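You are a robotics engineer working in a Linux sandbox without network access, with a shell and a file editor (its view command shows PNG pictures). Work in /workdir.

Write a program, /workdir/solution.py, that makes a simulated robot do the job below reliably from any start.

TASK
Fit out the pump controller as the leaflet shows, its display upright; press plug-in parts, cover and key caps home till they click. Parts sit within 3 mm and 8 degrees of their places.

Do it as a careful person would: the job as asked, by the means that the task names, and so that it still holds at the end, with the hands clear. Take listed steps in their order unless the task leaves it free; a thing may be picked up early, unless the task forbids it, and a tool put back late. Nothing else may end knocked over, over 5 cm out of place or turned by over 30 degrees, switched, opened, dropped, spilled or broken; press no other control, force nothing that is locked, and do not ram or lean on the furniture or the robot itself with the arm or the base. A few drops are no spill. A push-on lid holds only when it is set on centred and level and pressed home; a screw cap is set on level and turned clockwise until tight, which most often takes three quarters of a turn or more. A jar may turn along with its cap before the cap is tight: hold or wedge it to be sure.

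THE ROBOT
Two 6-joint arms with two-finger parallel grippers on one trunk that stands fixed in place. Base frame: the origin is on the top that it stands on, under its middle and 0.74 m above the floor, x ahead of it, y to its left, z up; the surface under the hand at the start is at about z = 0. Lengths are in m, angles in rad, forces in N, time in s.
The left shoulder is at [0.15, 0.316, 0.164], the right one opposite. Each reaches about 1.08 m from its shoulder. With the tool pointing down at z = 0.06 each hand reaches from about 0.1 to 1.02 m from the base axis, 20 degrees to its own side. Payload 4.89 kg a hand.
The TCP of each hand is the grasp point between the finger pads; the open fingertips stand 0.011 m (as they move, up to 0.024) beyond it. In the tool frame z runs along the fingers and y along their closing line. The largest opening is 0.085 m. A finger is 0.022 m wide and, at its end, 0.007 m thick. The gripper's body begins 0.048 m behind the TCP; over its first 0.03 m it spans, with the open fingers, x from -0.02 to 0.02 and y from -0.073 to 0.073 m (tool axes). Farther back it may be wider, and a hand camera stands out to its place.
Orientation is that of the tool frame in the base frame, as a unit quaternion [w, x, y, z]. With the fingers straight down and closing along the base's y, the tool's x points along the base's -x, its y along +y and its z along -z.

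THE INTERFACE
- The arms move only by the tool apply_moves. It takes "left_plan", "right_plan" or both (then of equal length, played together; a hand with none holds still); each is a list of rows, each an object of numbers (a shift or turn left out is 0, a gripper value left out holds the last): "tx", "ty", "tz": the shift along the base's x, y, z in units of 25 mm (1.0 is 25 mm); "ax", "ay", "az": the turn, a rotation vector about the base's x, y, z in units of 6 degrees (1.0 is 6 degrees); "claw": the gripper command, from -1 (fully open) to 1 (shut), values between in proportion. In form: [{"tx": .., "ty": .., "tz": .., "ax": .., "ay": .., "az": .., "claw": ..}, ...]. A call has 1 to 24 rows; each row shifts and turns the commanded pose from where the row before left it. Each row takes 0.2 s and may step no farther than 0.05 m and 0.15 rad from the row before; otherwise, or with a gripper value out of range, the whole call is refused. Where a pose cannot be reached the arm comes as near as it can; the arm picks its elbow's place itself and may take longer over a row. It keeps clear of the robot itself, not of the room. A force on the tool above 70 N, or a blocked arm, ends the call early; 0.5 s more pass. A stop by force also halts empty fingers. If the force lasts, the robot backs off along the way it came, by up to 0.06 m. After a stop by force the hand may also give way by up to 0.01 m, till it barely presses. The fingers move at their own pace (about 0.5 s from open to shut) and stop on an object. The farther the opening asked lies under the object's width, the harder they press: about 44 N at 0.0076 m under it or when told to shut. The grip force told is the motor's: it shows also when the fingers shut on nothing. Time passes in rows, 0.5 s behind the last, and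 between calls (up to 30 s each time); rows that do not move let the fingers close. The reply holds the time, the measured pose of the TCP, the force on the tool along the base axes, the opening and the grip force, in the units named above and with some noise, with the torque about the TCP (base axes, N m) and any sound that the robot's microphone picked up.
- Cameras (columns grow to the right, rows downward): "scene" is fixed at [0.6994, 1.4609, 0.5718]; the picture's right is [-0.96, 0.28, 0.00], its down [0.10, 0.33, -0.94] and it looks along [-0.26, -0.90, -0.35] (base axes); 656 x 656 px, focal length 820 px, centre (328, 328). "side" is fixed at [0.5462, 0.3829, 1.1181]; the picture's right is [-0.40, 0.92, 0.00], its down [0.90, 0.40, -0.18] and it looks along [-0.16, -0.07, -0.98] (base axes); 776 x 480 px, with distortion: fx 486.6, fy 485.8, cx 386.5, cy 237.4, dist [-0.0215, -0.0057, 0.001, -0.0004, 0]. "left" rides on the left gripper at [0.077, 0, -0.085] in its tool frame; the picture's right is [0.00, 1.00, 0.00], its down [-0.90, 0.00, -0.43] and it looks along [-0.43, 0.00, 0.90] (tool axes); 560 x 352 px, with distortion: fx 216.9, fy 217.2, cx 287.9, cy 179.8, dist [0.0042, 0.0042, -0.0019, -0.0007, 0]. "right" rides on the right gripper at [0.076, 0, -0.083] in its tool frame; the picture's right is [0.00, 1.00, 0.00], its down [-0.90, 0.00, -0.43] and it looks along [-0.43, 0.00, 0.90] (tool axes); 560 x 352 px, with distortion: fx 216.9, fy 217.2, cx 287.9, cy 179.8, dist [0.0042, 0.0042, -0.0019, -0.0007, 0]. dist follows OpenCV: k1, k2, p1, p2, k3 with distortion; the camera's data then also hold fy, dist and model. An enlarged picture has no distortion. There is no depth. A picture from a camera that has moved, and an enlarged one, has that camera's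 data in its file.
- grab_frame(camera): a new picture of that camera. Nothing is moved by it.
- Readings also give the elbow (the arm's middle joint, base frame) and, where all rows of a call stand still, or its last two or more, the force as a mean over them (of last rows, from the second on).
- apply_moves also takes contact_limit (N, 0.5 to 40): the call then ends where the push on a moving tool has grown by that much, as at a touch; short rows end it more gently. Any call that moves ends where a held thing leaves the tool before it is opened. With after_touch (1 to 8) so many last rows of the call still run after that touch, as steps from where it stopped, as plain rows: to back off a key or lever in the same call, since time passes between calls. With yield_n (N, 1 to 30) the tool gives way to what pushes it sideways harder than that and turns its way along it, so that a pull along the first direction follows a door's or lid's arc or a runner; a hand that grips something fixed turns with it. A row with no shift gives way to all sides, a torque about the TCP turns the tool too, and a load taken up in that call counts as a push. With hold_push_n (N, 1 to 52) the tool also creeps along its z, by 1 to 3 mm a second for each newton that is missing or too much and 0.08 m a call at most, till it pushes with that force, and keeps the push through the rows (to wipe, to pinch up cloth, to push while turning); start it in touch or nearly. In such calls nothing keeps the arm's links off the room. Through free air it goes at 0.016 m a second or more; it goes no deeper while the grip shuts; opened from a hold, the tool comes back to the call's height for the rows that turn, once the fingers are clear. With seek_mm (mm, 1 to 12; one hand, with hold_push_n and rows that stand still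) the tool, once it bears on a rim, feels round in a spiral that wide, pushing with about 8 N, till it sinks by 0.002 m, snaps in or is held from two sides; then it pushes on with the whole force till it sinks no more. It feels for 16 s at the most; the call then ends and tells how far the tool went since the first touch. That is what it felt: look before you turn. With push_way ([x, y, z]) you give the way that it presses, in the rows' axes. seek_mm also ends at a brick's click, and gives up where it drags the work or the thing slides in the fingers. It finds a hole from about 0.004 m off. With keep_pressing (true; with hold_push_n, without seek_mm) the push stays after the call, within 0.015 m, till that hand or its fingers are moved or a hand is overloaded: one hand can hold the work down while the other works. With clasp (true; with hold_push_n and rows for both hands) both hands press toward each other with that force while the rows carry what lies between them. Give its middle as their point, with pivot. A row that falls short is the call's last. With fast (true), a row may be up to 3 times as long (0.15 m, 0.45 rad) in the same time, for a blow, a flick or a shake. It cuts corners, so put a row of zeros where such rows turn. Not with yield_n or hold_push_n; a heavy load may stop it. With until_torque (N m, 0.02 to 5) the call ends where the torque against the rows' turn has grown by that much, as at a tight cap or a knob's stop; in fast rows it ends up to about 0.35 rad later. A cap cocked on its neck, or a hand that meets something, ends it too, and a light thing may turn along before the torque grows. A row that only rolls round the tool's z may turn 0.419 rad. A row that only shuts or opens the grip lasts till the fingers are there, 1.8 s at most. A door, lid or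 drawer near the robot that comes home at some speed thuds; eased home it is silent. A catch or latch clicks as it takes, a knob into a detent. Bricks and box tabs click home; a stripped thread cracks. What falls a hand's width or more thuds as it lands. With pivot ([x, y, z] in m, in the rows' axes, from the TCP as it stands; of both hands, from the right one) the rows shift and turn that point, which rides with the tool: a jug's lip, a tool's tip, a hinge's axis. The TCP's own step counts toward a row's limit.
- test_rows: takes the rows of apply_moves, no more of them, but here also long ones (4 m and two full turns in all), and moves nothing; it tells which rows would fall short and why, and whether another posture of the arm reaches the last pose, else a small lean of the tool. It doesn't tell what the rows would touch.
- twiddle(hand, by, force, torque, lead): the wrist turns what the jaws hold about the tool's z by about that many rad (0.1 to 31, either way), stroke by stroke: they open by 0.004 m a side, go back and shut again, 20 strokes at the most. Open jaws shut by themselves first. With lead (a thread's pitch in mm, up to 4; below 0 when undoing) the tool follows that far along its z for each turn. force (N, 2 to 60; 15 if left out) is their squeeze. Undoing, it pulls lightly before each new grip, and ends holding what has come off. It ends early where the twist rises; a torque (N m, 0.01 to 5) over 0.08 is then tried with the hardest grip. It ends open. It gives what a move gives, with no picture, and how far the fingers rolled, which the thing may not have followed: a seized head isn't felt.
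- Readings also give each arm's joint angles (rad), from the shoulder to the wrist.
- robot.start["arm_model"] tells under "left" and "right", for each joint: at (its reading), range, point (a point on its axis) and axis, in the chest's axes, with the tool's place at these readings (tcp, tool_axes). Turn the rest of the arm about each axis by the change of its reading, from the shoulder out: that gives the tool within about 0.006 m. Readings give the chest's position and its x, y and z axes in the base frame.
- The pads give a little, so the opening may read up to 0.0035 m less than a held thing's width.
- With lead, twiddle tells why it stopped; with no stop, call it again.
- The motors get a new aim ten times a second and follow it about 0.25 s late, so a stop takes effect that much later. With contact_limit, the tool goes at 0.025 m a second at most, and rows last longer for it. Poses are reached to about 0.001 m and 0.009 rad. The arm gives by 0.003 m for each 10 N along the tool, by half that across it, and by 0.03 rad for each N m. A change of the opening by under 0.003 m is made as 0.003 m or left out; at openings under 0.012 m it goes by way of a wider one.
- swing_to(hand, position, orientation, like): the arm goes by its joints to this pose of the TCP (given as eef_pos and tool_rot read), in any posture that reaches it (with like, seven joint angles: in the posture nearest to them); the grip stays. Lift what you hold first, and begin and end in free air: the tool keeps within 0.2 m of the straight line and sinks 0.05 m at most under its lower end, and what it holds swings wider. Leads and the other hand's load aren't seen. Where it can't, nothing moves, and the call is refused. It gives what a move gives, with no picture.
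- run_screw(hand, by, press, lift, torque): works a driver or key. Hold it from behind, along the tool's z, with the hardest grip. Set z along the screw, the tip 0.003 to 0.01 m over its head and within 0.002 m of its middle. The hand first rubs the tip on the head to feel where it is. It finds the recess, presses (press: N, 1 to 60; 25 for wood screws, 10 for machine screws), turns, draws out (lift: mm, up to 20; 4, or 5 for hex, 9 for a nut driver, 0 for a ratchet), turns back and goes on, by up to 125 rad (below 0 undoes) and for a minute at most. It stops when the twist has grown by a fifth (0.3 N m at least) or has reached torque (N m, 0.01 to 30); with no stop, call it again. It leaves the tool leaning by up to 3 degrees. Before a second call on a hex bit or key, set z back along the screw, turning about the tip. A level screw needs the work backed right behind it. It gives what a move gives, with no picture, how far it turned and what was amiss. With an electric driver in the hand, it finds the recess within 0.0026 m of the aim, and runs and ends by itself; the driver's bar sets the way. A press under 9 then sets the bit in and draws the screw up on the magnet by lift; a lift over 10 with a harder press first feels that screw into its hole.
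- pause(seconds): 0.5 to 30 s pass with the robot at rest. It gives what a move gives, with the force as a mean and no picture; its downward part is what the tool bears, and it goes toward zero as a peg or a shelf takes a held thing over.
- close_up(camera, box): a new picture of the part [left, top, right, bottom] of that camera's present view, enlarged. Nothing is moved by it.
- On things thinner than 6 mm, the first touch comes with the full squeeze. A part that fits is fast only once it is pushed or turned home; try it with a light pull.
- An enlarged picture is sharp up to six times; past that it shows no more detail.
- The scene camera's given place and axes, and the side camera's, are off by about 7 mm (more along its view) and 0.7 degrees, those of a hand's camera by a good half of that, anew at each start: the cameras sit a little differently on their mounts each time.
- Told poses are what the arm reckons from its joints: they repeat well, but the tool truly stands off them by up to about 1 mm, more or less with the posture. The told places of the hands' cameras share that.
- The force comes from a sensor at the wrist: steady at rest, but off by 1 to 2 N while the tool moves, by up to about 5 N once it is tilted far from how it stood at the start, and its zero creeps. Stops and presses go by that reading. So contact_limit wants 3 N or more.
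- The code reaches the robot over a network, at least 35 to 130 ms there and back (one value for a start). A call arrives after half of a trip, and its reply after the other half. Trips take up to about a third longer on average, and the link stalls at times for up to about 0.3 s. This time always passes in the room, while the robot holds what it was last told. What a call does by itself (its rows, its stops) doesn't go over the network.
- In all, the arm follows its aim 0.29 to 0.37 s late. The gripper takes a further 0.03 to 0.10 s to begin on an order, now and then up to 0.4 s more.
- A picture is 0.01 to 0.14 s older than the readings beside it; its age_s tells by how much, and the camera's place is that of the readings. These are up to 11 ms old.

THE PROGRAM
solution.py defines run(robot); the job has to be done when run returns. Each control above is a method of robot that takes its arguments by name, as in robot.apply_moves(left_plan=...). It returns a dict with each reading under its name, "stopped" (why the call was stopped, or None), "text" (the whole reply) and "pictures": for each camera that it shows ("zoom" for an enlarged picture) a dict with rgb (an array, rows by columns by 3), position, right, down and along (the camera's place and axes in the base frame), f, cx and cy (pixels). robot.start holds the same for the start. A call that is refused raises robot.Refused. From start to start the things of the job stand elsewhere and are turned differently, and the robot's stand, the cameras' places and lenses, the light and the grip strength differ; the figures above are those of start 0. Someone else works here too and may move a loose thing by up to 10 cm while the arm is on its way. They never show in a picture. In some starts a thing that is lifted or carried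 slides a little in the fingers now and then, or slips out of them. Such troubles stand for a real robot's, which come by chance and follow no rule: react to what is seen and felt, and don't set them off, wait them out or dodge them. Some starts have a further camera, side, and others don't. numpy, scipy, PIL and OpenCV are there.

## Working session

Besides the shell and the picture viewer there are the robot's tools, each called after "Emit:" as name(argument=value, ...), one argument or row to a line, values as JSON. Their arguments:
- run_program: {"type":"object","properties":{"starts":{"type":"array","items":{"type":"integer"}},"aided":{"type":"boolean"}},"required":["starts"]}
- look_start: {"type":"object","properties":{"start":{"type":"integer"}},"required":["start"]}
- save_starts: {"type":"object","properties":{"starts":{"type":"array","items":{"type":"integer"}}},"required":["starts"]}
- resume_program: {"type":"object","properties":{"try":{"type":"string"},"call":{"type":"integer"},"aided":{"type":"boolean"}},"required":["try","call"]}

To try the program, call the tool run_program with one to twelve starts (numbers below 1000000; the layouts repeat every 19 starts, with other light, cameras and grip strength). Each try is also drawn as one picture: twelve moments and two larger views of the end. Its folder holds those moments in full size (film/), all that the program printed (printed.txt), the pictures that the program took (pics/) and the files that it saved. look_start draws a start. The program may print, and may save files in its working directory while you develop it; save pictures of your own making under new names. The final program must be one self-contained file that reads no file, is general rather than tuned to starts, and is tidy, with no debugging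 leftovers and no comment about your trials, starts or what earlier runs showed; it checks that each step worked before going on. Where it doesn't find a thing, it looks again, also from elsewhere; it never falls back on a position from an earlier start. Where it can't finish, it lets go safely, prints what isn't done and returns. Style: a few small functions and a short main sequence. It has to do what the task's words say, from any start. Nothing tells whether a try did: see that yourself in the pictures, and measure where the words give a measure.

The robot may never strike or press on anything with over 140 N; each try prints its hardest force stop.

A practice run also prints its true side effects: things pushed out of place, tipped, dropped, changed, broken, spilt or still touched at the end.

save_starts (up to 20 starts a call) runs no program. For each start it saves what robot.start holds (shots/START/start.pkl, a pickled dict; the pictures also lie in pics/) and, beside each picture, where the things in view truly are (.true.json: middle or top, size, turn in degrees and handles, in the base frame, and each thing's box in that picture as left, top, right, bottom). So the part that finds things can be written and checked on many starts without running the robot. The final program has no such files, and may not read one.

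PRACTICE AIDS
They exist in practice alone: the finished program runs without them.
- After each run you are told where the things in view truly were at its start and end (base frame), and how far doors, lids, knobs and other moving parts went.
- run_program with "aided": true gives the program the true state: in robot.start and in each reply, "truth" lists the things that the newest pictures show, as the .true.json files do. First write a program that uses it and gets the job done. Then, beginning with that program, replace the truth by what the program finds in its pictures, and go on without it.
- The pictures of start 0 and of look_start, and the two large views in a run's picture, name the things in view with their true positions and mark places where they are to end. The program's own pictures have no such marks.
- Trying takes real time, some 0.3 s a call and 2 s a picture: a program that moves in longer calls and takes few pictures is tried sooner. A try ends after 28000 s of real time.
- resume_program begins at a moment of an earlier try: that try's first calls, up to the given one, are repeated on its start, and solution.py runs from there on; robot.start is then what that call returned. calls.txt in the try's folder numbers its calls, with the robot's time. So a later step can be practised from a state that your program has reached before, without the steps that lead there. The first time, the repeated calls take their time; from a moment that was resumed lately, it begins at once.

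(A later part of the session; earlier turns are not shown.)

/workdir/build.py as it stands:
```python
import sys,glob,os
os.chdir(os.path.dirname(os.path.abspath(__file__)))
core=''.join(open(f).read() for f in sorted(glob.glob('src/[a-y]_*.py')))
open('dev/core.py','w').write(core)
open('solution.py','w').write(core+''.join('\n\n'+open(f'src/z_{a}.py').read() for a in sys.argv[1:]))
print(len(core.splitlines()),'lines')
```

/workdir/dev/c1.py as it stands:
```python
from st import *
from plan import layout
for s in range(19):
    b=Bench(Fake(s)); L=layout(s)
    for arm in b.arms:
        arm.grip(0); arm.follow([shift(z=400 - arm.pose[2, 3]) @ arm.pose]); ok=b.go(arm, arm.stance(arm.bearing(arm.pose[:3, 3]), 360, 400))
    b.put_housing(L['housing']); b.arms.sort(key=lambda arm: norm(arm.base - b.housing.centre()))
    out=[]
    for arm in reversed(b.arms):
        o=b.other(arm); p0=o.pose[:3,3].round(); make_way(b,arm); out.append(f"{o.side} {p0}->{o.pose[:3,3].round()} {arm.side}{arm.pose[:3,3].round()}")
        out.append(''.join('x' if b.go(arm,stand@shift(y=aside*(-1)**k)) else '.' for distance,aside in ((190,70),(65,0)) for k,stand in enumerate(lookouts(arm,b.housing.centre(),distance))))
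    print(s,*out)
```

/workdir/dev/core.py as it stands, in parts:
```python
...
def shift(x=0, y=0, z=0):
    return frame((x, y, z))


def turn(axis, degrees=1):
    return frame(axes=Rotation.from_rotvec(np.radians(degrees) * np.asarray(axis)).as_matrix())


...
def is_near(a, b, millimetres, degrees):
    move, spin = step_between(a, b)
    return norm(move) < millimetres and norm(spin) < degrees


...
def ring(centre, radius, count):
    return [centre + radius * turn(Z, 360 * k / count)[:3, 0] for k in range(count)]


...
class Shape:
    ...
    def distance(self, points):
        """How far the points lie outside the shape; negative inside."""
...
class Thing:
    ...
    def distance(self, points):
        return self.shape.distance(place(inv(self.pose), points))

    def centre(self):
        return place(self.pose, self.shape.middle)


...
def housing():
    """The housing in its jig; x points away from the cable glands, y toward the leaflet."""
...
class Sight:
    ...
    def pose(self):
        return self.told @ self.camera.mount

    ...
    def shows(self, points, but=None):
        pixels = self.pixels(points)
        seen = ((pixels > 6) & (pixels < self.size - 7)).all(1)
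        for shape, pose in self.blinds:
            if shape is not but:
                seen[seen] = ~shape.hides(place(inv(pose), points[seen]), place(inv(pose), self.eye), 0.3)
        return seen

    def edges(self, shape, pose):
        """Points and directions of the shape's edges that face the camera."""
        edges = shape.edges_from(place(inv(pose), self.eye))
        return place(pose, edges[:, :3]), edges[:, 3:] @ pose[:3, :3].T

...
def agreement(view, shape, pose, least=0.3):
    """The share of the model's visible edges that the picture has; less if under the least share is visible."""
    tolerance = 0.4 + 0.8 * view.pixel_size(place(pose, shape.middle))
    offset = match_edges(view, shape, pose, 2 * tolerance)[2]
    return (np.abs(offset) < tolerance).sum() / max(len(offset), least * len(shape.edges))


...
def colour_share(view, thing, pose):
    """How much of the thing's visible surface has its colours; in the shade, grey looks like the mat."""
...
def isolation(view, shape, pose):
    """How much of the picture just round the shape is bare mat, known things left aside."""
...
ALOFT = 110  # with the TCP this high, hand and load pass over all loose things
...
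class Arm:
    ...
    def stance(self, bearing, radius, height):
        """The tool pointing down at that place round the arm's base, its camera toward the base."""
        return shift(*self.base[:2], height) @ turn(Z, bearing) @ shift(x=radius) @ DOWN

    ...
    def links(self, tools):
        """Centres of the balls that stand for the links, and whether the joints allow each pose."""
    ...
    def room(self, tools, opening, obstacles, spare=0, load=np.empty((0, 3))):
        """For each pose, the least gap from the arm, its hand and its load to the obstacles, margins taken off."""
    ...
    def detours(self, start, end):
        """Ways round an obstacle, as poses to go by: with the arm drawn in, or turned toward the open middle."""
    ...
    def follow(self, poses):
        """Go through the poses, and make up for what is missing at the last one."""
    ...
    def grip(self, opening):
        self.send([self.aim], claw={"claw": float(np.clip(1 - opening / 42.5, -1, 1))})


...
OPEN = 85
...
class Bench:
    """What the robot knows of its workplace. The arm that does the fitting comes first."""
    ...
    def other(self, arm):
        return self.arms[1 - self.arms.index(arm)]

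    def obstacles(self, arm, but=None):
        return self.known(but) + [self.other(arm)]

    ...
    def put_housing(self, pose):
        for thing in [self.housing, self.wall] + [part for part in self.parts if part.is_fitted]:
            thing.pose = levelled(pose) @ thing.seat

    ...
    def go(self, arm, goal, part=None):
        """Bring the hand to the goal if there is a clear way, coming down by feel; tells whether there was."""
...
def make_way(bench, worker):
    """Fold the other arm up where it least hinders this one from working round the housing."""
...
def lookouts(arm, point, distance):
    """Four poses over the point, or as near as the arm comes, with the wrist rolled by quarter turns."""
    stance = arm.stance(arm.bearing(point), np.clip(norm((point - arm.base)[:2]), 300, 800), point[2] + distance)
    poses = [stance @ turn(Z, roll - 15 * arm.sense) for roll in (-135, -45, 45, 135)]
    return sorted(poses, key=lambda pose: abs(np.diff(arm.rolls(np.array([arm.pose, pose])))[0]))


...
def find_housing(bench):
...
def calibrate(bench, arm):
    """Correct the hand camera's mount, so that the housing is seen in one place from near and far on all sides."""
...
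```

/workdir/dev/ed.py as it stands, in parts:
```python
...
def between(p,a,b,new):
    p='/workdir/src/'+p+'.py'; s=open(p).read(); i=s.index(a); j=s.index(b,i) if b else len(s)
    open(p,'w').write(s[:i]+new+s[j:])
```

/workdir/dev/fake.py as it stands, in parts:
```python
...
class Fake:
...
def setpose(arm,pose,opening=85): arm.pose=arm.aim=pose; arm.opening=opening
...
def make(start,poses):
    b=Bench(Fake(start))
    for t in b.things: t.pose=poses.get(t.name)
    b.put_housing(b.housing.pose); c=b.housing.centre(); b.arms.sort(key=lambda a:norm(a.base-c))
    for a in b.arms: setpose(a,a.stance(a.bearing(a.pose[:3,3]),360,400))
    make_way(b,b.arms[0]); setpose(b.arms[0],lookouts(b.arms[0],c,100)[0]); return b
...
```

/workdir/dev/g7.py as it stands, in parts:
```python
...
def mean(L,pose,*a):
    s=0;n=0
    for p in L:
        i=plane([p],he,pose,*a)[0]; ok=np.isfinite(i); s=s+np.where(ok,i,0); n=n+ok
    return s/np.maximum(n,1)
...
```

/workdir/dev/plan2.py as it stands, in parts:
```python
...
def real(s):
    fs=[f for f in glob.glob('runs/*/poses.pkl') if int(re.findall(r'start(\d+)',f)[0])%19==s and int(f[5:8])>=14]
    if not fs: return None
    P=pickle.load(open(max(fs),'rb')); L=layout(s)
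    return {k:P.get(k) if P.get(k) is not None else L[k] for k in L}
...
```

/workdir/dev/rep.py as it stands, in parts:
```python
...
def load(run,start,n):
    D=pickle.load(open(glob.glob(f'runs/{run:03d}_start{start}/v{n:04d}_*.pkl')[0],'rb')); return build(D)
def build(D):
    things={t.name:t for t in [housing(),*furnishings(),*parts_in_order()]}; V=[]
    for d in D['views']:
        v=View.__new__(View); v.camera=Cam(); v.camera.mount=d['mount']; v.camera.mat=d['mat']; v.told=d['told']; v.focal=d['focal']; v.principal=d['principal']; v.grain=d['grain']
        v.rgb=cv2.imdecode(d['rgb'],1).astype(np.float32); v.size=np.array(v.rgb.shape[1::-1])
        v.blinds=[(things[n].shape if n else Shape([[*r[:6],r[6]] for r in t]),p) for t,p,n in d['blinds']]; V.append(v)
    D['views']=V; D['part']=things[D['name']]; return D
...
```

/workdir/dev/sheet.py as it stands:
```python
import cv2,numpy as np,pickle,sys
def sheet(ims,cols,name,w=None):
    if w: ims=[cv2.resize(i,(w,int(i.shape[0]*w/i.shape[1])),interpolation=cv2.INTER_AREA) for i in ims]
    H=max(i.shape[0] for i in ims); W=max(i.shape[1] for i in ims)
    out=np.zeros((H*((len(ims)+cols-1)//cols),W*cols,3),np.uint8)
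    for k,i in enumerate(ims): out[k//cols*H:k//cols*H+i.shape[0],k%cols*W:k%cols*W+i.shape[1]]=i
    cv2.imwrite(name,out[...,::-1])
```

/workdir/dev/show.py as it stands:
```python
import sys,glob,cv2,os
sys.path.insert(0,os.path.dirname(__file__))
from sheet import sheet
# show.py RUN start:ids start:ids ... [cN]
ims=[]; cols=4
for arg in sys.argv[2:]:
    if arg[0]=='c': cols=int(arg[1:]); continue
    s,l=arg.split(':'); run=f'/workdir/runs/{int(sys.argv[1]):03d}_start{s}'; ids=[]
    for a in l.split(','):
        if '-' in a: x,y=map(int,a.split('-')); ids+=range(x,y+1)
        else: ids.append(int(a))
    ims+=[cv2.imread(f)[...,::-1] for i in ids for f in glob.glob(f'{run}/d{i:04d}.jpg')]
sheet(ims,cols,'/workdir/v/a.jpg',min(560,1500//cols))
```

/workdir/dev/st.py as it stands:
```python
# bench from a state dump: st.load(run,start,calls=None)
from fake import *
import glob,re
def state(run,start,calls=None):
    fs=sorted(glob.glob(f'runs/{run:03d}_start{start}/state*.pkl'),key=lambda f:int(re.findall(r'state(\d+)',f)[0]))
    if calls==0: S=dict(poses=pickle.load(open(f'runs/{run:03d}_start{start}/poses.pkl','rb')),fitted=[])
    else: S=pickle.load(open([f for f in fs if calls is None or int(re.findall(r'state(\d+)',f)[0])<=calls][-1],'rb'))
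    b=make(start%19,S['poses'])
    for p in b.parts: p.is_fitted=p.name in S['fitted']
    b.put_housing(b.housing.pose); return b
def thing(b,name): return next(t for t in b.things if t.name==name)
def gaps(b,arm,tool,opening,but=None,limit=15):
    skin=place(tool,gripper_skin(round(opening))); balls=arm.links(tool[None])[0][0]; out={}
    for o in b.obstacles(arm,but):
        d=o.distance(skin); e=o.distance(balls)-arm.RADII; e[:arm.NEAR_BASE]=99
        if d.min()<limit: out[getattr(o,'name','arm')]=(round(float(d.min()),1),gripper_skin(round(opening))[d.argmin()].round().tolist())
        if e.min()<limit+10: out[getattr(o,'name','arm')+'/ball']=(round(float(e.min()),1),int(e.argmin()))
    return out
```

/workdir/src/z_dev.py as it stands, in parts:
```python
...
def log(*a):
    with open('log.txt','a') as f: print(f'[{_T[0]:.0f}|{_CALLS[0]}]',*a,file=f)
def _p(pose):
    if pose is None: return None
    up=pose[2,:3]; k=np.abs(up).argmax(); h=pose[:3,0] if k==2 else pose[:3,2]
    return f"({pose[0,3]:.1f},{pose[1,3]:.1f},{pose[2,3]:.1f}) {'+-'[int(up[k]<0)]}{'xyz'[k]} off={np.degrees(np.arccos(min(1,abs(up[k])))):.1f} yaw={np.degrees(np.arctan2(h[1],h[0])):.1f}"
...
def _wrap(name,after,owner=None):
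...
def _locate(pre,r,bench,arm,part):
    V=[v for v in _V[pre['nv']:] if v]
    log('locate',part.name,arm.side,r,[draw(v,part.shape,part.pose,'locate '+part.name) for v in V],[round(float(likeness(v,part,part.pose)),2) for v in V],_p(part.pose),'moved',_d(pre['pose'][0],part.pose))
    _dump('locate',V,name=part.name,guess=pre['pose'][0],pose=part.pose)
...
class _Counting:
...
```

```bash
cd /workdir; cat src/z_survey.py; cat > src/z_dbg.py <<'E'
def _way(pre,r,bench,arm,goal,opening,part=None):
    if r is None:
        log('NOWAY',arm.side,_p(arm.pose),_p(goal),opening,{getattr(o,'name','arm'):arm.room([arm.pose,goal],opening,[o],12).round().tolist() for o in bench.obstacles(arm,part)},'other',_p(bench.other(arm).pose))
_wrap('way',_way,Bench)
def run(robot):
    bench=Bench(_Counting(robot)); find_housing(bench)
    bench.arms.sort(key=lambda arm: norm(arm.base - bench.housing.centre()))
    make_way(bench,bench.arms[1]); calibrate(bench,bench.arms[1])
E
python3 build.py dev dbg
```

```text
def run(robot):
    bench=Bench(robot)
    try: survey(bench)
    finally:
        _pk.dump({t.name:t.pose for t in bench.things},open('poses.pkl','wb'))
        print('missing',[t.name for t in bench.things if t.pose is None],bench.arms[0].reply['t'],round(_time.process_time()))
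1416 lines
```

Emit:
run_program(
  starts=[1],
)

```text
start 1: the program ran to its end; ended at 20 s after 17 calls; force stops 0; side effects: none; picture: runs/019_start1/film.png
truly, at the start (base frame, m): white capacitor middle [0.246, 0.19, 0.028], turned 132.0 degrees; green terminal plug middle [0.397, 0.367, 0.007], turned 19.0 degrees; orange terminal plug middle [0.556, 0.171, 0.007], turned 130.0 degrees; grey terminal plug middle [0.215, 0.254, 0.007], turned 110.0 degrees; black relay middle [0.592, 0.203, 0.007], turned -7.0 degrees; purple flow module middle [0.495, 0.503, 0.006], turned -34.0 degrees; blue relay middle [0.266, 0.352, 0.007], turned 81.0 degrees; red fuse middle [0.37, 0.452, 0.006], turned -41.0 degrees; yellow fuse middle [0.618, 0.281, 0.006], turned -98.0 degrees; display module middle [0.496, 0.129, 0.017], turned 138.0 degrees; controller cover middle [0.313, -0.109, 0.027], turned -127.0 degrees; red key cap middle [0.155, 0.26, 0.006], turned 146.0 degrees; yellow key cap middle [0.395, 0.072, 0.006], turned -167.0 degrees; white key cap middle [0.174, 0.0, 0.017], turned 94.0 degrees; black key cap middle [0.124, 0.292, 0.006], turned -145.0 degrees; black parts holder middle [0.566, 0.389, 0.007], turned -135.0 degrees
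truly, at the end (base frame, m): white capacitor middle [0.246, 0.19, 0.028], turned 132.0 degrees; green terminal plug middle [0.397, 0.367, 0.007], turned 19.0 degrees; orange terminal plug middle [0.556, 0.171, 0.007], turned 130.0 degrees; grey terminal plug middle [0.215, 0.254, 0.007], turned 110.0 degrees; black relay middle [0.592, 0.203, 0.007], turned -7.0 degrees; purple flow module middle [0.495, 0.503, 0.006], turned -34.0 degrees; blue relay middle [0.266, 0.352, 0.007], turned 81.0 degrees; red fuse middle [0.37, 0.452, 0.006], turned -41.0 degrees; yellow fuse middle [0.618, 0.281, 0.006], turned -98.0 degrees; display module middle [0.496, 0.129, 0.017], turned 138.0 degrees; controller cover middle [0.313, -0.109, 0.027], turned -127.0 degrees; red key cap middle [0.155, 0.26, 0.006], turned 146.0 degrees; yellow key cap middle [0.395, 0.072, 0.006], turned -167.0 degrees; white key cap middle [0.174, 0.0, 0.017], turned 94.0 degrees; black key cap middle [0.124, 0.292, 0.006], turned -145.0 degrees; grey parts holder middle [0.196, 0.051, 0.007], turned -145.0 degrees
```

```bash
cd /workdir; cut -c1-330 runs/019_start1/log.txt
```

```text
[12|11] wide #1 left (403.4,527.8,400.2) -z off=0.2 yaw=-162.5
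[12|12] identify #2 no [('housing', 0.3)] (555.7,398.8,-3.3) +z off=0.0 yaw=-45.0 0.4s
[12|13] identify #3 no [('housing', 0.26)] (333.6,959.6,-1.6) +z off=0.2 yaw=-44.2 0.4s
[12|14] identify #4 OK [('housing', 0.88)] (408.5,227.8,-2.2) +z off=0.1 yaw=-134.8 0.4s
[18|16] NOWAY right (263.9,-123.7,400.1) -z off=0.0 yaw=-124.7 (338.5,225.7,216.0) -z off=0.0 yaw=-88.3 0.0 {'mast': [63.0, 63.0], 'wall': [63.0, 63.0], 'housing': [63.0, 63.0], 'arm': [63.0, 6.0]} other (293.0,186.4,560.7) -z off=0.2 yaw=135.1
[18|16] NOWAY right (263.9,-123.7,400.1) -z off=0.0 yaw=-124.7 (410.6,157.8,216.0) -z off=0.0 yaw=-178.3 0.0 {'mast': [63.0, 64.0], 'wall': [63.0, 64.0], 'housing': [63.0, 64.0], 'arm': [63.0, 47.0]} other (293.0,186.4,560.7) -z off=0.2 yaw=135.1
[18|16] NOWAY right (263.9,-123.7,400.1) -z off=0.0 yaw=-124.7 (410.6,157.8,216.0) -z off=0.0 yaw=1.7 0.0 {'mast': [63.0, 64.0], 'wall': [63.0, 64.0], 'housing': [63.0, 64.0], 'arm': [63.0, 47.0]} other (293.0,186.4,560.7) -z off=0.2 yaw=135.1
[18|16] NOWAY right (263.9,-123.7,400.1) -z off=0.0 yaw=-124.7 (338.5,225.7,216.0) -z off=0.0 yaw=91.7 0.0 {'mast': [63.0, 63.0], 'wall': [63.0, 63.0], 'housing': [63.0, 63.0], 'arm': [63.0, 6.0]} other (293.0,186.4,560.7) -z off=0.2 yaw=135.1
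[18|16] NOWAY right (263.9,-123.7,400.1) -z off=0.0 yaw=-124.7 (408.5,227.8,91.0) -z off=0.0 yaw=-88.3 0.0 {'mast': [63.0, 57.0], 'wall': [63.0, 57.0], 'housing': [63.0, 20.0], 'arm': [63.0, 57.0]} other (293.0,186.4,560.7) -z off=0.2 yaw=135.1
[18|16] NOWAY right (263.9,-123.7,400.1) -z off=0.0 yaw=-124.7 (408.5,227.8,91.0) -z off=0.0 yaw=-178.3 0.0 {'mast': [63.0, 57.0], 'wall': [63.0, 57.0], 'housing': [63.0, 18.0], 'arm': [63.0, 57.0]} other (293.0,186.4,560.7) -z off=0.2 yaw=135.1
[18|16] NOWAY right (263.9,-123.7,400.1) -z off=0.0 yaw=-124.7 (408.5,227.8,91.0) -z off=0.0 yaw=1.7 0.0 {'mast': [63.0, 57.0], 'wall': [63.0, 57.0], 'housing': [63.0, 18.0], 'arm': [63.0, 57.0]} other (293.0,186.4,560.7) -z off=0.2 yaw=135.1
[18|16] NOWAY right (263.9,-123.7,400.1) -z off=0.0 yaw=-124.7 (408.5,227.8,91.0) -z off=0.0 yaw=91.7 0.0 {'mast': [63.0, 57.0], 'wall': [63.0, 57.0], 'housing': [63.0, 20.0], 'arm': [63.0, 57.0]} other (293.0,186.4,560.7) -z off=0.2 yaw=135.1
[18|17] wide #5 right (263.9,-123.7,400.1) -z off=0.0 yaw=-124.7
[18|17] mount right [0.0, 0.0, 0.0] [0.0, 0.0, 0.0] housing (408.5,227.8,0.0) +z off=0.0 yaw=-134.8 [0.3, 0.26, 0.88]
```

```bash
cd /workdir; cat > dev/c2.py <<'E'
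from st import *
b=Bench(Fake(1))
for arm in b.arms:
    arm.grip(0); arm.follow([shift(z=400 - arm.pose[2, 3]) @ arm.pose]); ok=b.go(arm, arm.stance(arm.bearing(arm.pose[:3, 3]), 360, 400))
for H in (shift(408.5,227.8)@turn(Z,-134.8),shift(406.8,230.6)@turn(Z,-135)):
    b.put_housing(H); worker=b.arms[1]; arm=b.arms[0]
    lanes = np.linspace(worker.base, ring(b.housing.centre(), 350, 12), 5) * (1, 1, 0)
    lanes = np.vstack([lanes + height * Z for height in (100, 300, 500)])
    for bearing in range(-105,106,15):
        print(bearing,[(arm.room([t], OPEN, b.obstacles(arm), 60)[0].round(1),np.exp(-arm.distance(lanes, t) / 80).sum().round(1)) for h in (400,560) for t in [arm.stance(bearing,330,h)]])
E
cd dev; python3 c2.py | sed 's/np.float64//g'
```

```text
-105 [((-35.5), (9.3)), ((-35.5), (6.5))]
-90 [((-28.8), (14.2)), ((-28.8), (8.7))]
-75 [((-29.7), (14.8)), ((-29.7), (9.3))]
-60 [((41.0), (12.4)), ((41.0), (8.6))]
-45 [((63.1), (10.7)), ((63.1), (8.4))]
-30 [((63.1), (11.1)), ((63.1), (9.6))]
-15 [((63.1), (12.4)), ((63.1), (11.1))]
0 [((63.1), (12.7)), ((63.1), (12.0))]
15 [((63.1), (14.3)), ((63.1), (12.6))]
30 [((63.1), (14.9)), ((63.1), (12.2))]
45 [((63.1), (13.3)), ((63.1), (11.0))]
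60 [((63.1), (12.1)), ((63.1), (10.0))]
75 [((63.1), (11.5)), ((63.1), (9.1))]
90 [((63.1), (10.5)), ((63.1), (8.6))]
105 [((63.1), (10.1)), ((63.1), (8.4))]
-105 [((-35.5), (9.5)), ((-35.5), (6.6))]
-90 [((-28.8), (14.4)), ((-28.8), (8.8))]
-75 [((-29.7), (14.9)), ((-29.7), (9.4))]
-60 [((41.0), (12.6)), ((41.0), (8.7))]
-45 [((63.1), (10.8)), ((63.1), (8.5))]
-30 [((63.1), (11.3)), ((63.1), (9.7))]
-15 [((63.1), (12.6)), ((63.1), (11.3))]
0 [((63.1), (12.8)), ((63.1), (12.2))]
15 [((63.1), (14.4)), ((63.1), (12.7))]
30 [((63.1), (15.1)), ((63.1), (12.3))]
45 [((63.1), (13.4)), ((63.1), (11.1))]
60 [((63.1), (12.2)), ((63.1), (10.1))]
75 [((63.1), (11.6)), ((63.1), (9.2))]
90 [((63.1), (10.6)), ((63.1), (8.6))]
105 [((63.1), (10.2)), ((63.1), (8.5))]
```

```bash
cd /workdir; for s in 4 6; do echo == $s; grep -n "grey plug\|SURVEY" runs/018_start$s/log.txt | grep -v "identify.* no " | cut -c1-230 | head -24; done; grep -c identify runs/018_start*/log.txt; grep "SURVEY" runs/018_start*/log.txt
```

```text
== 4
36:[164|127] identify #34 OK [('black relay', 1.0), ('capacitor', 0.54), ('grey plug', 0.45), ('white key cap', 0.28), ('black key cap', 0.28)] (524.3,164.4,7.0) +x off=0.0 yaw=67.1 1.9s
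37:[164|128] identify #35 OK [('capacitor', 0.96), ('grey plug', 0.48), ('black key cap', 0.44), ('white key cap', 0.44)] (441.4,70.2,0.0) +z off=0.0 yaw=-60.2 1.4s
40:[164|131] identify #38 OK [('grey plug', 0.91), ('white key cap', 0.59)] (336.1,386.7,7.0) +x off=0.0 yaw=-55.5 0.8s
56:[189|152] SURVEY missing []
57:[198|159] locate grey plug left True ['#54', '#55'] [0.95, 0.97] (336.9,386.0,7.0) +x off=0.0 yaw=-55.8 moved [0.8, -0.8, 0.0] [0.0, 0.0, -0.4]
58:[198|159] seating_plan grey plug left False 0.0s
59:[216|171] take grey plug left #56 a=0.98 seen [0.6, -0.2, -0.0] [0.0, 0.0, -0.4] width 14.0/14/26 tool (350.7,364.1,53.7) -z off=35.3 yaw=-56.5 held [0.6, 0.1, 0.4] [-0.2, 0.3, -0.2]
62:[232|180] put grey plug (449.7,475.6,0.2) +z off=0.3 yaw=29.9
63:[244|189] locate grey plug left False ['#58', '#59'] [0.5, 0.62] (449.7,475.6,0.2) +z off=0.3 yaw=29.9 moved [0.0, 0.0, 0.0] [0.0, 0.0, 0.0]
65:[251|193] identify #61 OK [('grey plug', 0.91)] (449.6,475.7,-1.0) +z off=0.5 yaw=27.9 1.3s
66:[260|200] locate grey plug left False ['#62', '#63'] [0.78, 0.79] (449.6,475.7,-1.0) +z off=0.5 yaw=27.9 moved [0.0, 0.0, 0.0] [0.0, 0.0, 0.0]
70:[267|206] identify #67 OK [('capacitor', 0.94), ('grey plug', 0.57), ('white key cap', 0.38)] (440.7,69.6,0.5) +z off=0.1 yaw=-112.5 2.5s
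75:[267|211] identify #72 OK [('grey plug', 0.83), ('white key cap', 0.64)] (385.9,113.9,13.3) +y off=3.8 yaw=135.0 2.2s
90:[309|237] locate grey plug left False ['#87', '#88'] [0.53, 0.45] (385.9,113.9,13.3) +y off=3.8 yaw=135.0 moved [0.0, 0.0, 0.0] [0.0, 0.0, 0.0]
93:[331|245] identify #91 OK [('capacitor', 0.96), ('grey plug', 0.52), ('white key cap', 0.47)] (441.0,70.6,0.6) +z off=0.2 yaw=-164.9 2.9s
94:[331|246] identify #92 OK [('white key cap', 0.89), ('grey plug', 0.62)] (170.2,199.9,7.2) +x off=0.3 yaw=-136.6 2.2s
98:[331|250] identify #96 OK [('grey plug', 0.83)] (518.0,249.7,11.7) +y off=4.3 yaw=-135.2 1.4s
99:[361|260] locate grey plug left False ['#97', '#98'] [0.16, 0.2] (518.0,249.7,11.7) +y off=4.3 yaw=-135.2 moved [0.0, 0.0, 0.0] [0.0, 0.0, 0.0]
105:[369|269] identify #104 OK [('grey plug', 0.8)] (386.5,113.6,13.4) +y off=3.7 yaw=135.0 1.3s
106:[384|276] locate grey plug left False ['#105', '#106'] [0.57, 0.48] (386.5,113.6,13.4) +y off=3.7 yaw=135.0 moved [0.0, 0.0, 0.0] [0.0, 0.0, 0.0]
109:[391|281] identify #109 OK [('capacitor', 0.92), ('grey plug', 0.58), ('white key cap', 0.34)] (441.5,69.6,0.6) +z off=0.1 yaw=-135.0 2.5s
110:[391|282] identify #110 OK [('grey plug', 0.94), ('white key cap', 0.62)] (448.8,477.4,-0.8) +z off=0.8 yaw=-151.0 1.9s
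116:[415|298] locate grey plug left True ['#116', '#117'] [0.87, 1.0] (449.1,475.1,0.0) +z off=0.0 yaw=29.9 moved [0.3, -2.4, 0.8] [-0.0, 1.3, -179.1]
117:[428|309] take grey plug left #118 a=0.99 seen [-0.1, 0.2, -0.0] [-0.0, 0.0, 0.9] width 14.0/14/26 tool (450.7,477.2,63.1) -z off=0.4 yaw=120.7 held [-0.4, 0.1, -0.9] [-0.3, -0.2, -0.1]
== 6
37:[170|131] identify #35 OK [('black relay', 0.99), ('capacitor', 0.6), ('grey plug', 0.48), ('black key cap', 0.45), ('white key cap', 0.39)] (525.0,144.8,7.0) +x off=0.0 yaw=10.1 2.0s
38:[170|132] identify #36 OK [('capacitor', 0.94), ('grey plug', 0.52), ('black key cap', 0.39), ('white key cap', 0.39)] (196.8,219.1,-0.0) +z off=0.0 yaw=-172.9 1.4s
43:[170|137] identify #41 OK [('white key cap', 0.97), ('grey plug', 0.58)] (288.2,267.4,6.0) +x off=0.0 yaw=145.5 0.7s
44:[170|138] identify #42 OK [('grey plug', 0.98)] (340.3,527.5,7.0) +x off=0.0 yaw=-81.4 0.4s
53:[194|152] SURVEY missing []
54:[203|159] locate grey plug left True ['#51', '#52'] [0.95, 0.93] (340.7,527.0,7.0) +x off=0.0 yaw=-82.8 moved [0.4, -0.5, 0.0] [0.0, 0.0, -1.4]
55:[203|159] seating_plan grey plug left False 0.0s
56:[216|170] take grey plug left #53 a=1.00 seen [-0.0, -0.0, 0.0] [0.0, 0.0, 0.8] width 14.0/14/26 tool (340.7,503.2,53.2) -z off=35.4 yaw=-82.6 held [1.3, -0.0, -0.4] [0.4, 0.3, -0.2]
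59:[232|179] put grey plug (443.2,447.8,0.2) +z off=0.2 yaw=29.8
60:[243|188] locate grey plug left False ['#55', '#56'] [0.94, 0.96] (443.2,447.8,0.2) +z off=0.2 yaw=29.8 moved [0.0, 0.0, 0.0] [0.0, 0.0, 0.0]
62:[250|192] identify #58 OK [('grey plug', 0.85)] (444.8,449.5,-0.3) +z off=4.6 yaw=35.4 1.3s
63:[258|199] locate grey plug left False ['#59', '#60'] [0.64, 0.68] (444.8,449.5,-0.3) +z off=4.6 yaw=35.4 moved [0.0, 0.0, 0.0] [0.0, 0.0, 0.0]
67:[266|205] identify #64 OK [('white key cap', 0.92), ('grey plug', 0.88), ('capacitor', 0.52)] (288.0,267.4,6.6) +x off=0.7 yaw=144.8 2.6s
68:[266|206] identify #65 OK [('grey plug', 0.99), ('capacitor', 0.45)] (443.9,449.5,-0.8) +z off=0.8 yaw=28.5 2.0s
78:[299|227] locate grey plug left False ['#75', '#76'] [0.48, 0.68] (443.9,449.5,-0.8) +z off=0.8 yaw=28.5 moved [0.0, 0.0, 0.0] [0.0, 0.0, 0.0]
88:[318|242] identify #86 OK [('grey plug', 0.77), ('white key cap', 0.76), ('capacitor', 0.54)] (381.6,164.3,27.7) +z off=6.3 yaw=137.0 3.0s
100:[366|265] locate grey plug left False ['#98', '#99'] [0.25, 0.21] (381.6,164.3,27.7) +z off=6.3 yaw=137.0 moved [0.0, 0.0, 0.0] [0.0, 0.0, 0.0]
102:[375|272] identify #101 OK [('grey plug', 0.96)] (443.9,449.6,-1.3) +z off=0.5 yaw=28.6 1.5s
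103:[385|279] locate grey plug left True ['#102', '#103'] [0.93, 0.83] (443.3,447.7,0.0) +z off=0.0 yaw=-149.3 moved [-0.6, -1.9, 1.3] [0.6, 0.6, -177.9]
104:[402|291] take grey plug left #104 a=0.99 seen [0.1, 0.3, -0.0] [0.0, -0.0, -1.0] width 14.0/14/26 tool (443.2,445.9,64.0) -z off=0.2 yaw=119.7 held [1.0, 0.0, -0.5] [-0.1, 0.2, 0.0]
111:[417|304] DONE grey plug cpu 92
runs/018_start1/log.txt:335
runs/018_start13/log.txt:41
runs/018_start2/log.txt:26
runs/018_start4/log.txt:79
runs/018_start6/log.txt:68
runs/018_start7/log.txt:35
runs/018_start1/log.txt:[218|213] SURVEY missing []
runs/018_start13/log.txt:[114|95] SURVEY missing []
runs/018_start2/log.txt:[161|115] SURVEY missing []
runs/018_start4/log.txt:[189|152] SURVEY missing []
runs/018_start6/log.txt:[194|152] SURVEY missing []
runs/018_start7/log.txt:[151|121] SURVEY missing []
```

```bash
cd /workdir; cat dev/rep.py dev/q1.py; python3 dev/show.py 18 4:58,59,62,63 6:55,56,59,60,75 c3; ls runs/*/v*_locate.pkl | wc -l
```

```text
# replay of dumped views
from fake import *
import glob
from sheet import sheet
class Cam: pass
def load(run,start,n):
    D=pickle.load(open(glob.glob(f'runs/{run:03d}_start{start}/v{n:04d}_*.pkl')[0],'rb')); return build(D)
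def build(D):
    things={t.name:t for t in [housing(),*furnishings(),*parts_in_order()]}; V=[]
    for d in D['views']:
        v=View.__new__(View); v.camera=Cam(); v.camera.mount=d['mount']; v.camera.mat=d['mat']; v.told=d['told']; v.focal=d['focal']; v.principal=d['principal']; v.grain=d['grain']
        v.rgb=cv2.imdecode(d['rgb'],1).astype(np.float32); v.size=np.array(v.rgb.shape[1::-1])
        v.blinds=[(things[n].shape if n else Shape([[*r[:6],r[6]] for r in t]),p) for t,p,n in d['blinds']]; V.append(v)
    D['views']=V; D['part']=things[D['name']]; return D
def zoom(view,shape,poses,k=3,half=85,gain=1.0,text=''):
    c=view.pixels(place(poses[0],shape.middle)); x0,y0=np.clip((c-half).astype(int),0,view.size-2*half)
    im=cv2.resize((255*np.clip(view.rgb[y0:y0+2*half,x0:x0+2*half]/255*gain,0,1)**0.7).astype(np.uint8),None,fx=k,fy=k,interpolation=cv2.INTER_CUBIC)
    for pose,col in zip(poses,[(255,0,255),(0,255,0),(255,255,0)]):
        pts=view.edges(shape,pose)[0]; pts=pts[view.shows(pts,shape)]
        for u,v in (view.pixels(pts)-[x0,y0]+.5)*k-.5: cv2.circle(im,(int(round(u)),int(round(v))),1,col,-1)
    cv2.putText(im,text,(4,20),0,0.6,(255,0,0),2); return im
from plan2 import *
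import cProfile,pstats
b,part=sim(sys.argv[1],sys.argv[2]); arm=b.arms[0]; print(part.centre(),part.pose[:3,2],'other',b.arms[1].pose[:3,3])
from p5 import diag
Bench.look=lambda b,a,*k:b.sight(a,a.pose)
t=time.time(); print('views',len(close_views(b,arm,part)),round(time.time()-t),arm.pose[:3,3])
for rest in (part.rests[0],part.nearest_rest(part.pose)):
    R=[(hand_room(b,arm,part,part.pose@g.hand,g.opening),g) for g in side_grips(part,part.pose,rest,5,0)]
    for r,g in sorted(R,key=lambda x:-x[0])[:6]:
        tool=part.pose@g.hand; t=time.time(); w=b.way(arm,tool@shift(z=-BACK),g.opening) is not None if r>0 else None
        print(r.round(1),tool[:3,2].round(2).tolist(),g.width,arm.rolls(tool[None]).round(),w,round(time.time()-t,1),[(h,gaps(b,arm,shift(z=h)@tool@shift(z=-BACK),g.opening,None,12)) for h in (0,60,120)])
536
```

View /workdir/v/a.jpg

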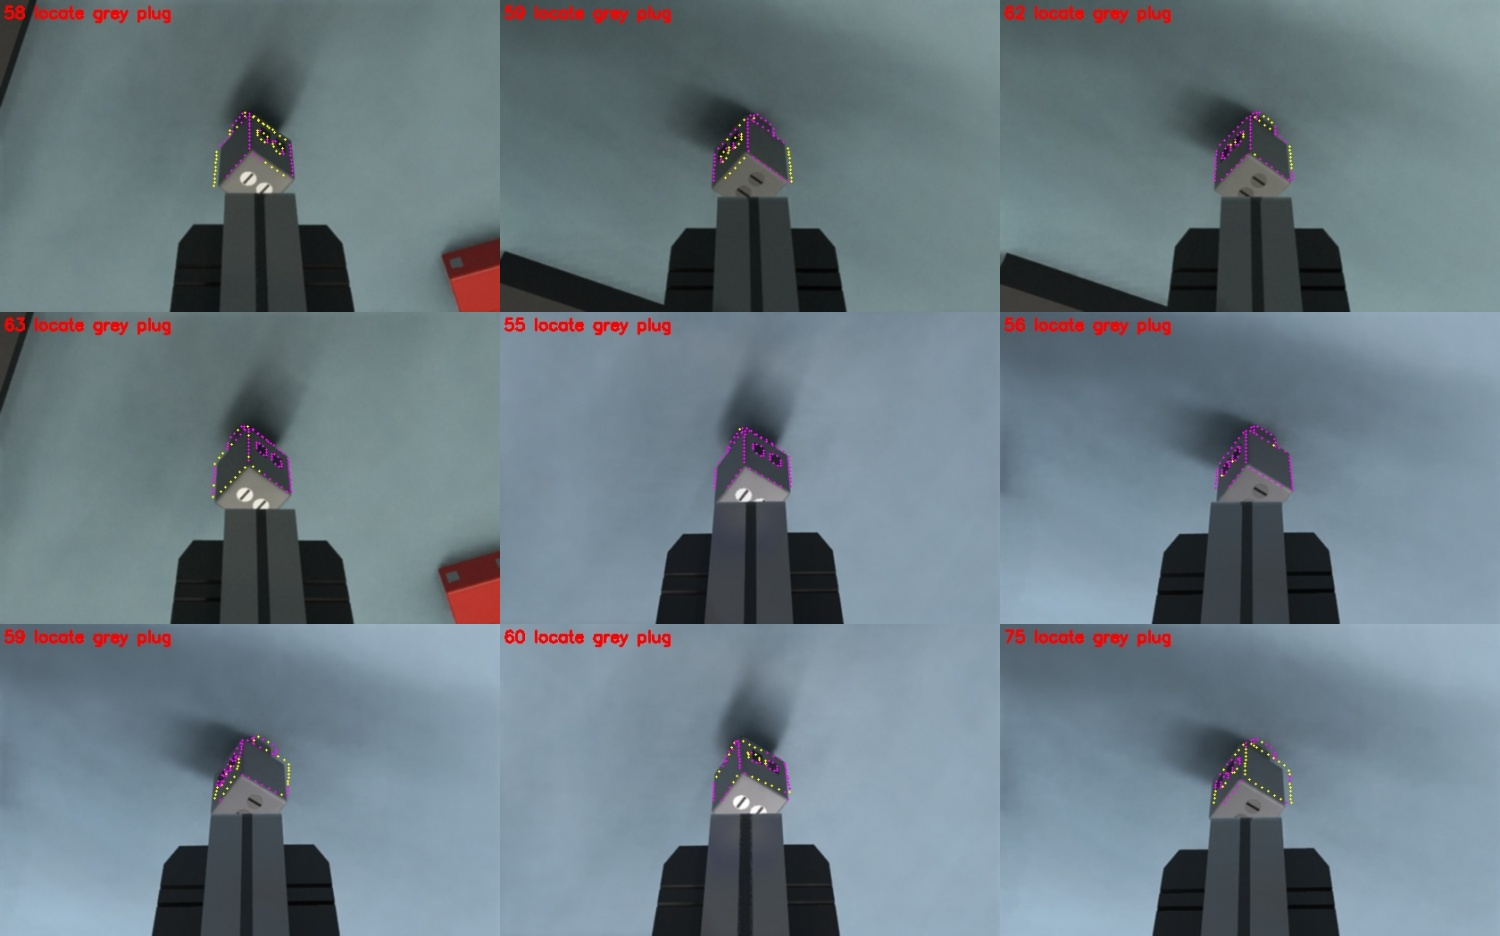

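```bash
cd /workdir; python3 dev/show.py 18 1:117,380,385,393,394,395,399,408,409 c3
```

```text
(no output)
```

View /workdir/v/a.jpg

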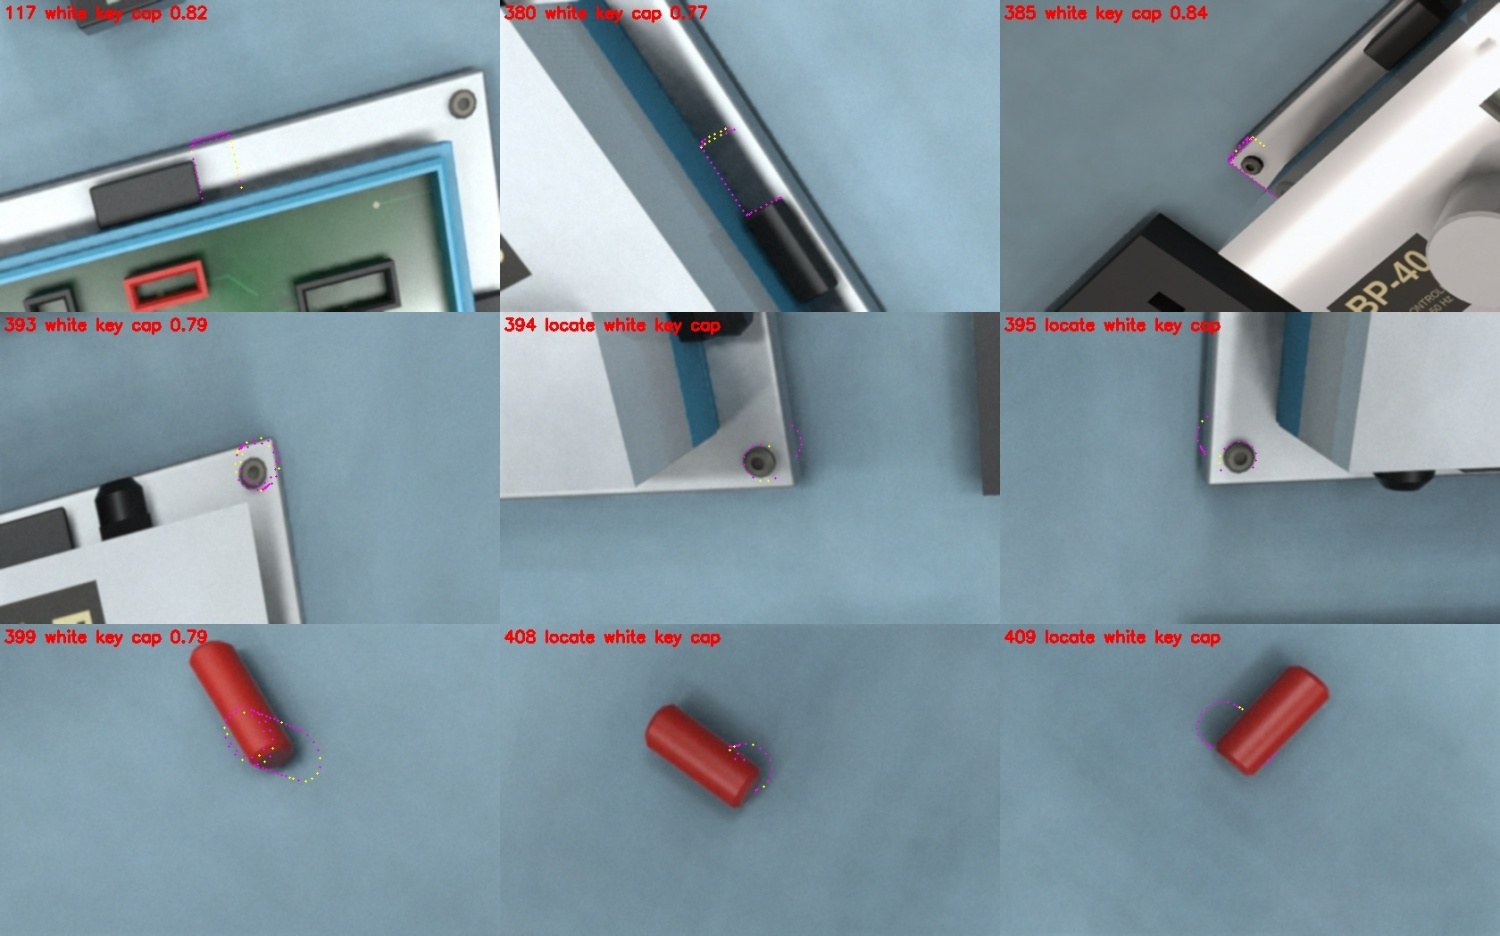

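```bash
cd /workdir; cat > dev/t1.py <<'E'
from rep import *
import collections
S=collections.defaultdict(list)
for f in sorted(glob.glob('runs/01[6-8]*/v*_locate.pkl')):
    D=build(pickle.load(open(f,'rb'))); p=D['part']
    if len(D['views'])<2 or np.allclose(D['pose'],D['guess']) or ('018_start1/' in f and 'white' in p.name): continue
    for v in D['views']:
        pts=v.edges(p.shape,D['pose'])[0]; sh=v.shows(pts,p.shape)
        S[p.name].append((agreement(v,p.shape,D['pose']),colour_share(v,p,D['pose']),isolation(v,p.shape,D['pose']),sh.sum()/len(p.shape.edges),sh.mean()))
np.set_printoptions(precision=2)
for k,v in S.items(): v=np.array(v); print(f'{k:15}',len(v),'min',v.min(0),'p10',np.percentile(v,10,axis=0),'med',np.median(v,0))
E
cd dev; OMP_NUM_THREADS=1 python3 t1.py
```

```text
capacitor       38 min [0.85 1.   0.98 0.5  0.67] p10 [0.89 1.   1.   0.59 0.86] med [0.95 1.   1.   0.72 1.  ]
display         38 min [0.74 0.5  0.68 0.34 0.6 ] p10 [0.87 0.54 0.76 0.44 0.72] med [0.99 0.69 1.   0.58 0.94]
cover           58 min [0.86 0.51 0.51 0.58 0.62] p10 [0.9  0.6  0.6  0.59 0.63] med [0.97 0.68 1.   0.69 0.73]
black key cap   64 min [0.63 0.64 0.84 0.74 0.72] p10 [0.82 0.91 1.   0.78 0.76] med [0.92 1.   1.   1.03 1.  ]
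white key cap   78 min [0.48 0.81 0.8  0.69 0.69] p10 [0.75 0.96 1.   0.78 0.76] med [0.93 1.   1.   1.03 1.  ]
yellow key cap  60 min [0.56 0.86 0.66 0.72 0.72] p10 [0.84 0.98 0.91 0.81 0.8 ] med [0.94 1.   1.   1.03 1.  ]
red key cap     48 min [0.73 0.93 0.87 0.66 0.63] p10 [0.9  0.96 1.   0.78 0.76] med [0.95 1.   1.   1.01 1.  ]
grey plug       60 min [0.54 0.58 0.79 0.37 0.7 ] p10 [0.78 0.63 0.97 0.44 0.81] med [0.94 0.9  1.   0.54 1.  ]
orange plug     72 min [0.57 0.48 0.77 0.37 0.7 ] p10 [0.9  0.73 0.92 0.4  0.79] med [0.98 0.88 1.   0.55 1.  ]
green plug      64 min [0.63 0.78 0.69 0.35 0.69] p10 [0.86 0.81 0.86 0.43 0.81] med [0.97 0.93 1.   0.52 1.  ]
blue relay      60 min [0.77 0.51 0.65 0.28 0.7 ] p10 [0.87 0.73 0.89 0.41 0.81] med [0.97 0.84 1.   0.52 1.  ]
flow module     64 min [0.73 0.65 0.75 0.37 0.68] p10 [0.83 0.78 0.94 0.44 0.81] med [0.96 0.88 1.   0.58 1.  ]
black relay     70 min [0.36 0.24 0.71 0.23 0.51] p10 [0.63 0.54 0.98 0.39 0.76] med [0.92 0.7  1.   0.5  0.92]
yellow fuse     58 min [0.69 0.82 0.74 0.36 0.68] p10 [0.87 0.93 0.87 0.4  0.76] med [0.96 0.99 1.   0.55 0.99]
red fuse        58 min [0.73 0.88 0.65 0.35 0.66] p10 [0.83 0.92 0.82 0.44 0.79] med [0.95 0.98 1.   0.54 0.98]
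```

```bash
cd /workdir; cat > dev/c2.py <<'E'
from st import *
from plan2 import real
for s in (1,2):
  b=make(s,real(s))
  for worker in b.arms:
    arm=b.other(worker); centre=b.housing.centre(); setpose(worker,worker.stance(worker.bearing(centre),330,560))
    tools = [lookouts(worker, point, 200)[0] for point in (centre, *ring(centre, 200, 6))]
    lanes = worker.links(np.array(tools))[0]
    print(s,'park',arm.side,' '.join(f"{bearing}:"+'/'.join(f"{np.exp(-arm.distance(lanes, t) / 80).sum():.1f}" if arm.room([t], OPEN, b.obstacles(arm), 60)[0]>0 else '-' for h in (400,560) for t in [arm.stance(bearing,330,h)]) for bearing in range(-105,106,15)))
E
cd dev; python3 c2.py
```

```text
1 park right -105:-/- -90:-/- -75:-/- -60:-/- -45:-/- -30:-/- -15:-/- 0:-/- 15:-/- 30:-/- 45:0.9/0.6 60:1.4/0.9 75:-/- 90:-/- 105:-/-
1 park left -105:-/- -90:-/- -75:-/- -60:18.9/9.2 -45:20.9/9.7 -30:18.0/8.0 -15:10.7/5.4 0:5.5/3.9 15:4.2/4.2 30:5.3/5.4 45:7.5/6.5 60:9.4/6.6 75:9.2/5.7 90:8.3/4.5 105:6.7/3.3
2 park left -105:-/- -90:-/- -75:-/- -60:0.9/0.6 -45:0.5/0.4 -30:0.2/0.2 -15:0.2/0.1 0:0.2/0.2 15:0.3/0.2 30:0.3/0.2 45:0.3/0.1 60:0.2/0.1 75:0.2/0.1 90:0.1/0.1 105:0.1/0.1
2 park right -105:10.4/5.6 -90:13.1/7.6 -75:14.7/10.0 -60:14.9/11.9 -45:12.4/12.0 -30:8.7/9.7 -15:6.4/7.1 0:7.9/6.1 15:15.5/7.5 30:23.7/10.4 45:27.7/12.3 60:24.2/11.6 75:-/- 90:-/- 105:-/-
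```

```bash
cd /workdir; cat dev/ed.py; cat > /tmp/e1.py <<'E'
import sys; sys.path.insert(0,'/workdir/dev')
from ed import *
between('src/e_bench.py','def make_way','def lookouts','''def make_way(bench, worker):
    """Fold the other arm up, and turn it as far away from this one as the room allows."""
    arm = bench.other(worker)
    for bearing, height in product(range(105, -61, -15), (560, 400)):
        stance = arm.stance(bearing * arm.sense, 330, height)
        is_roomy = arm.room([stance], OPEN, bench.obstacles(arm), 60)[0] > 0
        if is_roomy and (is_near(arm.pose, stance, 20, 5) or bench.go(arm, stance)):
            return


''')
E
python3 /tmp/e1.py; python3 build.py dev; cd dev;  OMP_NUM_THREADS=1 python3 c1.py | head -3
```

```text
def sub(p,*pairs):
    p='/workdir/src/'+p+'.py'; s=open(p).read()
    for a,b in pairs:
        assert a in s,(p,a); s=s.replace(a,b)
    open(p,'w').write(s)
def between(p,a,b,new):
    p='/workdir/src/'+p+'.py'; s=open(p).read(); i=s.index(a); j=s.index(b,i) if b else len(s)
    open(p,'w').write(s[:i]+new+s[j:])
1416 lines
0 left [391. 561. 400.]->[-26. 739. 560.] right[ 271. -128.  400.] xxxxxxxx right [407. 230.  91.]->[ 293. -187.  400.] left[-26. 739. 560.] xxxxxxxx
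1 left [403. 528. 400.]->[-25. 738. 560.] right[ 264. -124.  400.] xxxxxxxx right [407. 230.  91.]->[ 293. -187.  400.] left[-25. 738. 560.] xxxxxxxx
2 right [ 420. -433.  400.]->[ -25. -739.  560.] left[308. 159. 400.] xxxxxxxx left [ 370. -278.   91.]->[ 370. -278.   91.] right[ -25. -739.  560.] ........Traceback (most recent call last):
  File "/tmp/e1.py", line 3, in <module>
    between('src/e_bench.py','def make_way','def lookouts','''def make_way(bench, worker):
    ~~~~~~~^^^^^^^^^^^^^^^^^^^^^^^^^^^^^^^^^^^^^^^^^^^^^^^^^^^^^^^^^^^^^^^^^^^^^^^^^^^^^^^
        """Fold the other arm up, and turn it as far away from this one as the room allows."""
        ^^^^^^^^^^^^^^^^^^^^^^^^^^^^^^^^^^^^^^^^^^^^^^^^^^^^^^^^^^^^^^^^^^^^^^^^^^^^^^^^^^^^^^
    ...<7 lines>...
    
    
    ''')
    ^^^^
  File "/workdir/dev/ed.py", line 7, in between
    p='/workdir/src/'+p+'.py'; s=open(p).read(); i=s.index(a); j=s.index(b,i) if b else len(s)
                                 ~~~~^^^
FileNotFoundError: [Errno 2] No such file or directory: '/workdir/src/src/e_bench.py.py'
```

```bash
cd /workdir; sed -i "s#'src/e_bench.py'#'e_bench'#" /tmp/e1.py; cat >> /tmp/e1.py <<'E'
sub('d_arm',('''        for height in dict.fromkeys(max(start[2, 3], end[2, 3], least) for least in (ALOFT, 170, 260, 380, 75, 0)):
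            ways = [[shift(z=height - pose[2, 3]) @ pose for pose in (start, *by, end)] for by in self.detours(start, end)]
''','''        for height in (ALOFT, 170, 260, 380, 75, 0):
            ways = [[raised(pose, height) for pose in (start, *by, end)] for by in self.detours(start, end)]
'''))
sub('a_geometry',('''def line(a''','''def raised(pose, height):
    """The pose, lifted to that height if it is lower."""
    return shift(z=max(height - pose[2, 3], 0)) @ pose


def line(a'''))
sub('f_job',("arm.follow([shift(z=max(150 - arm.pose[2, 3], 0)) @ arm.pose])","arm.follow([raised(arm.pose, 150)])"))
sub('e_bench',("raised=False","on_others=False"),("raised, on top of others too","on_others, on top of other things too"),("if raised else","if on_others else"),("raised=True","on_others=True"))
sub('f_job',("raised=True","on_others=True"))
E
python3 /tmp/e1.py; python3 build.py dev; cd dev;  OMP_NUM_THREADS=1 python3 c1.py | head -3;  OMP_NUM_THREADS=1 python3 plan2.py 2
```

```text
1419 lines
0 left [391. 561. 400.]->[-26. 739. 560.] right[ 271. -128.  400.] xxxxxxxx right [407. 230.  91.]->[ 293. -187.  560.] left[-26. 739. 560.] xxxxxxxx
1 left [403. 528. 400.]->[-25. 738. 560.] right[ 264. -124.  400.] xxxxxxxx right [407. 230.  91.]->[ 293. -187.  560.] left[-25. 738. 560.] xxxxxxxx
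2 right [ 420. -433.  400.]->[ -25. -739.  560.] left[308. 159. 400.] xxxxxxxx left [ 370. -278.   91.]->[-25. 739. 560.] right[ -25. -739.  560.] xxxxxxxx
2  US US US US LUS US LUS US US(10s) S S LUS hLUS(14s) LUS U'S 47s
```

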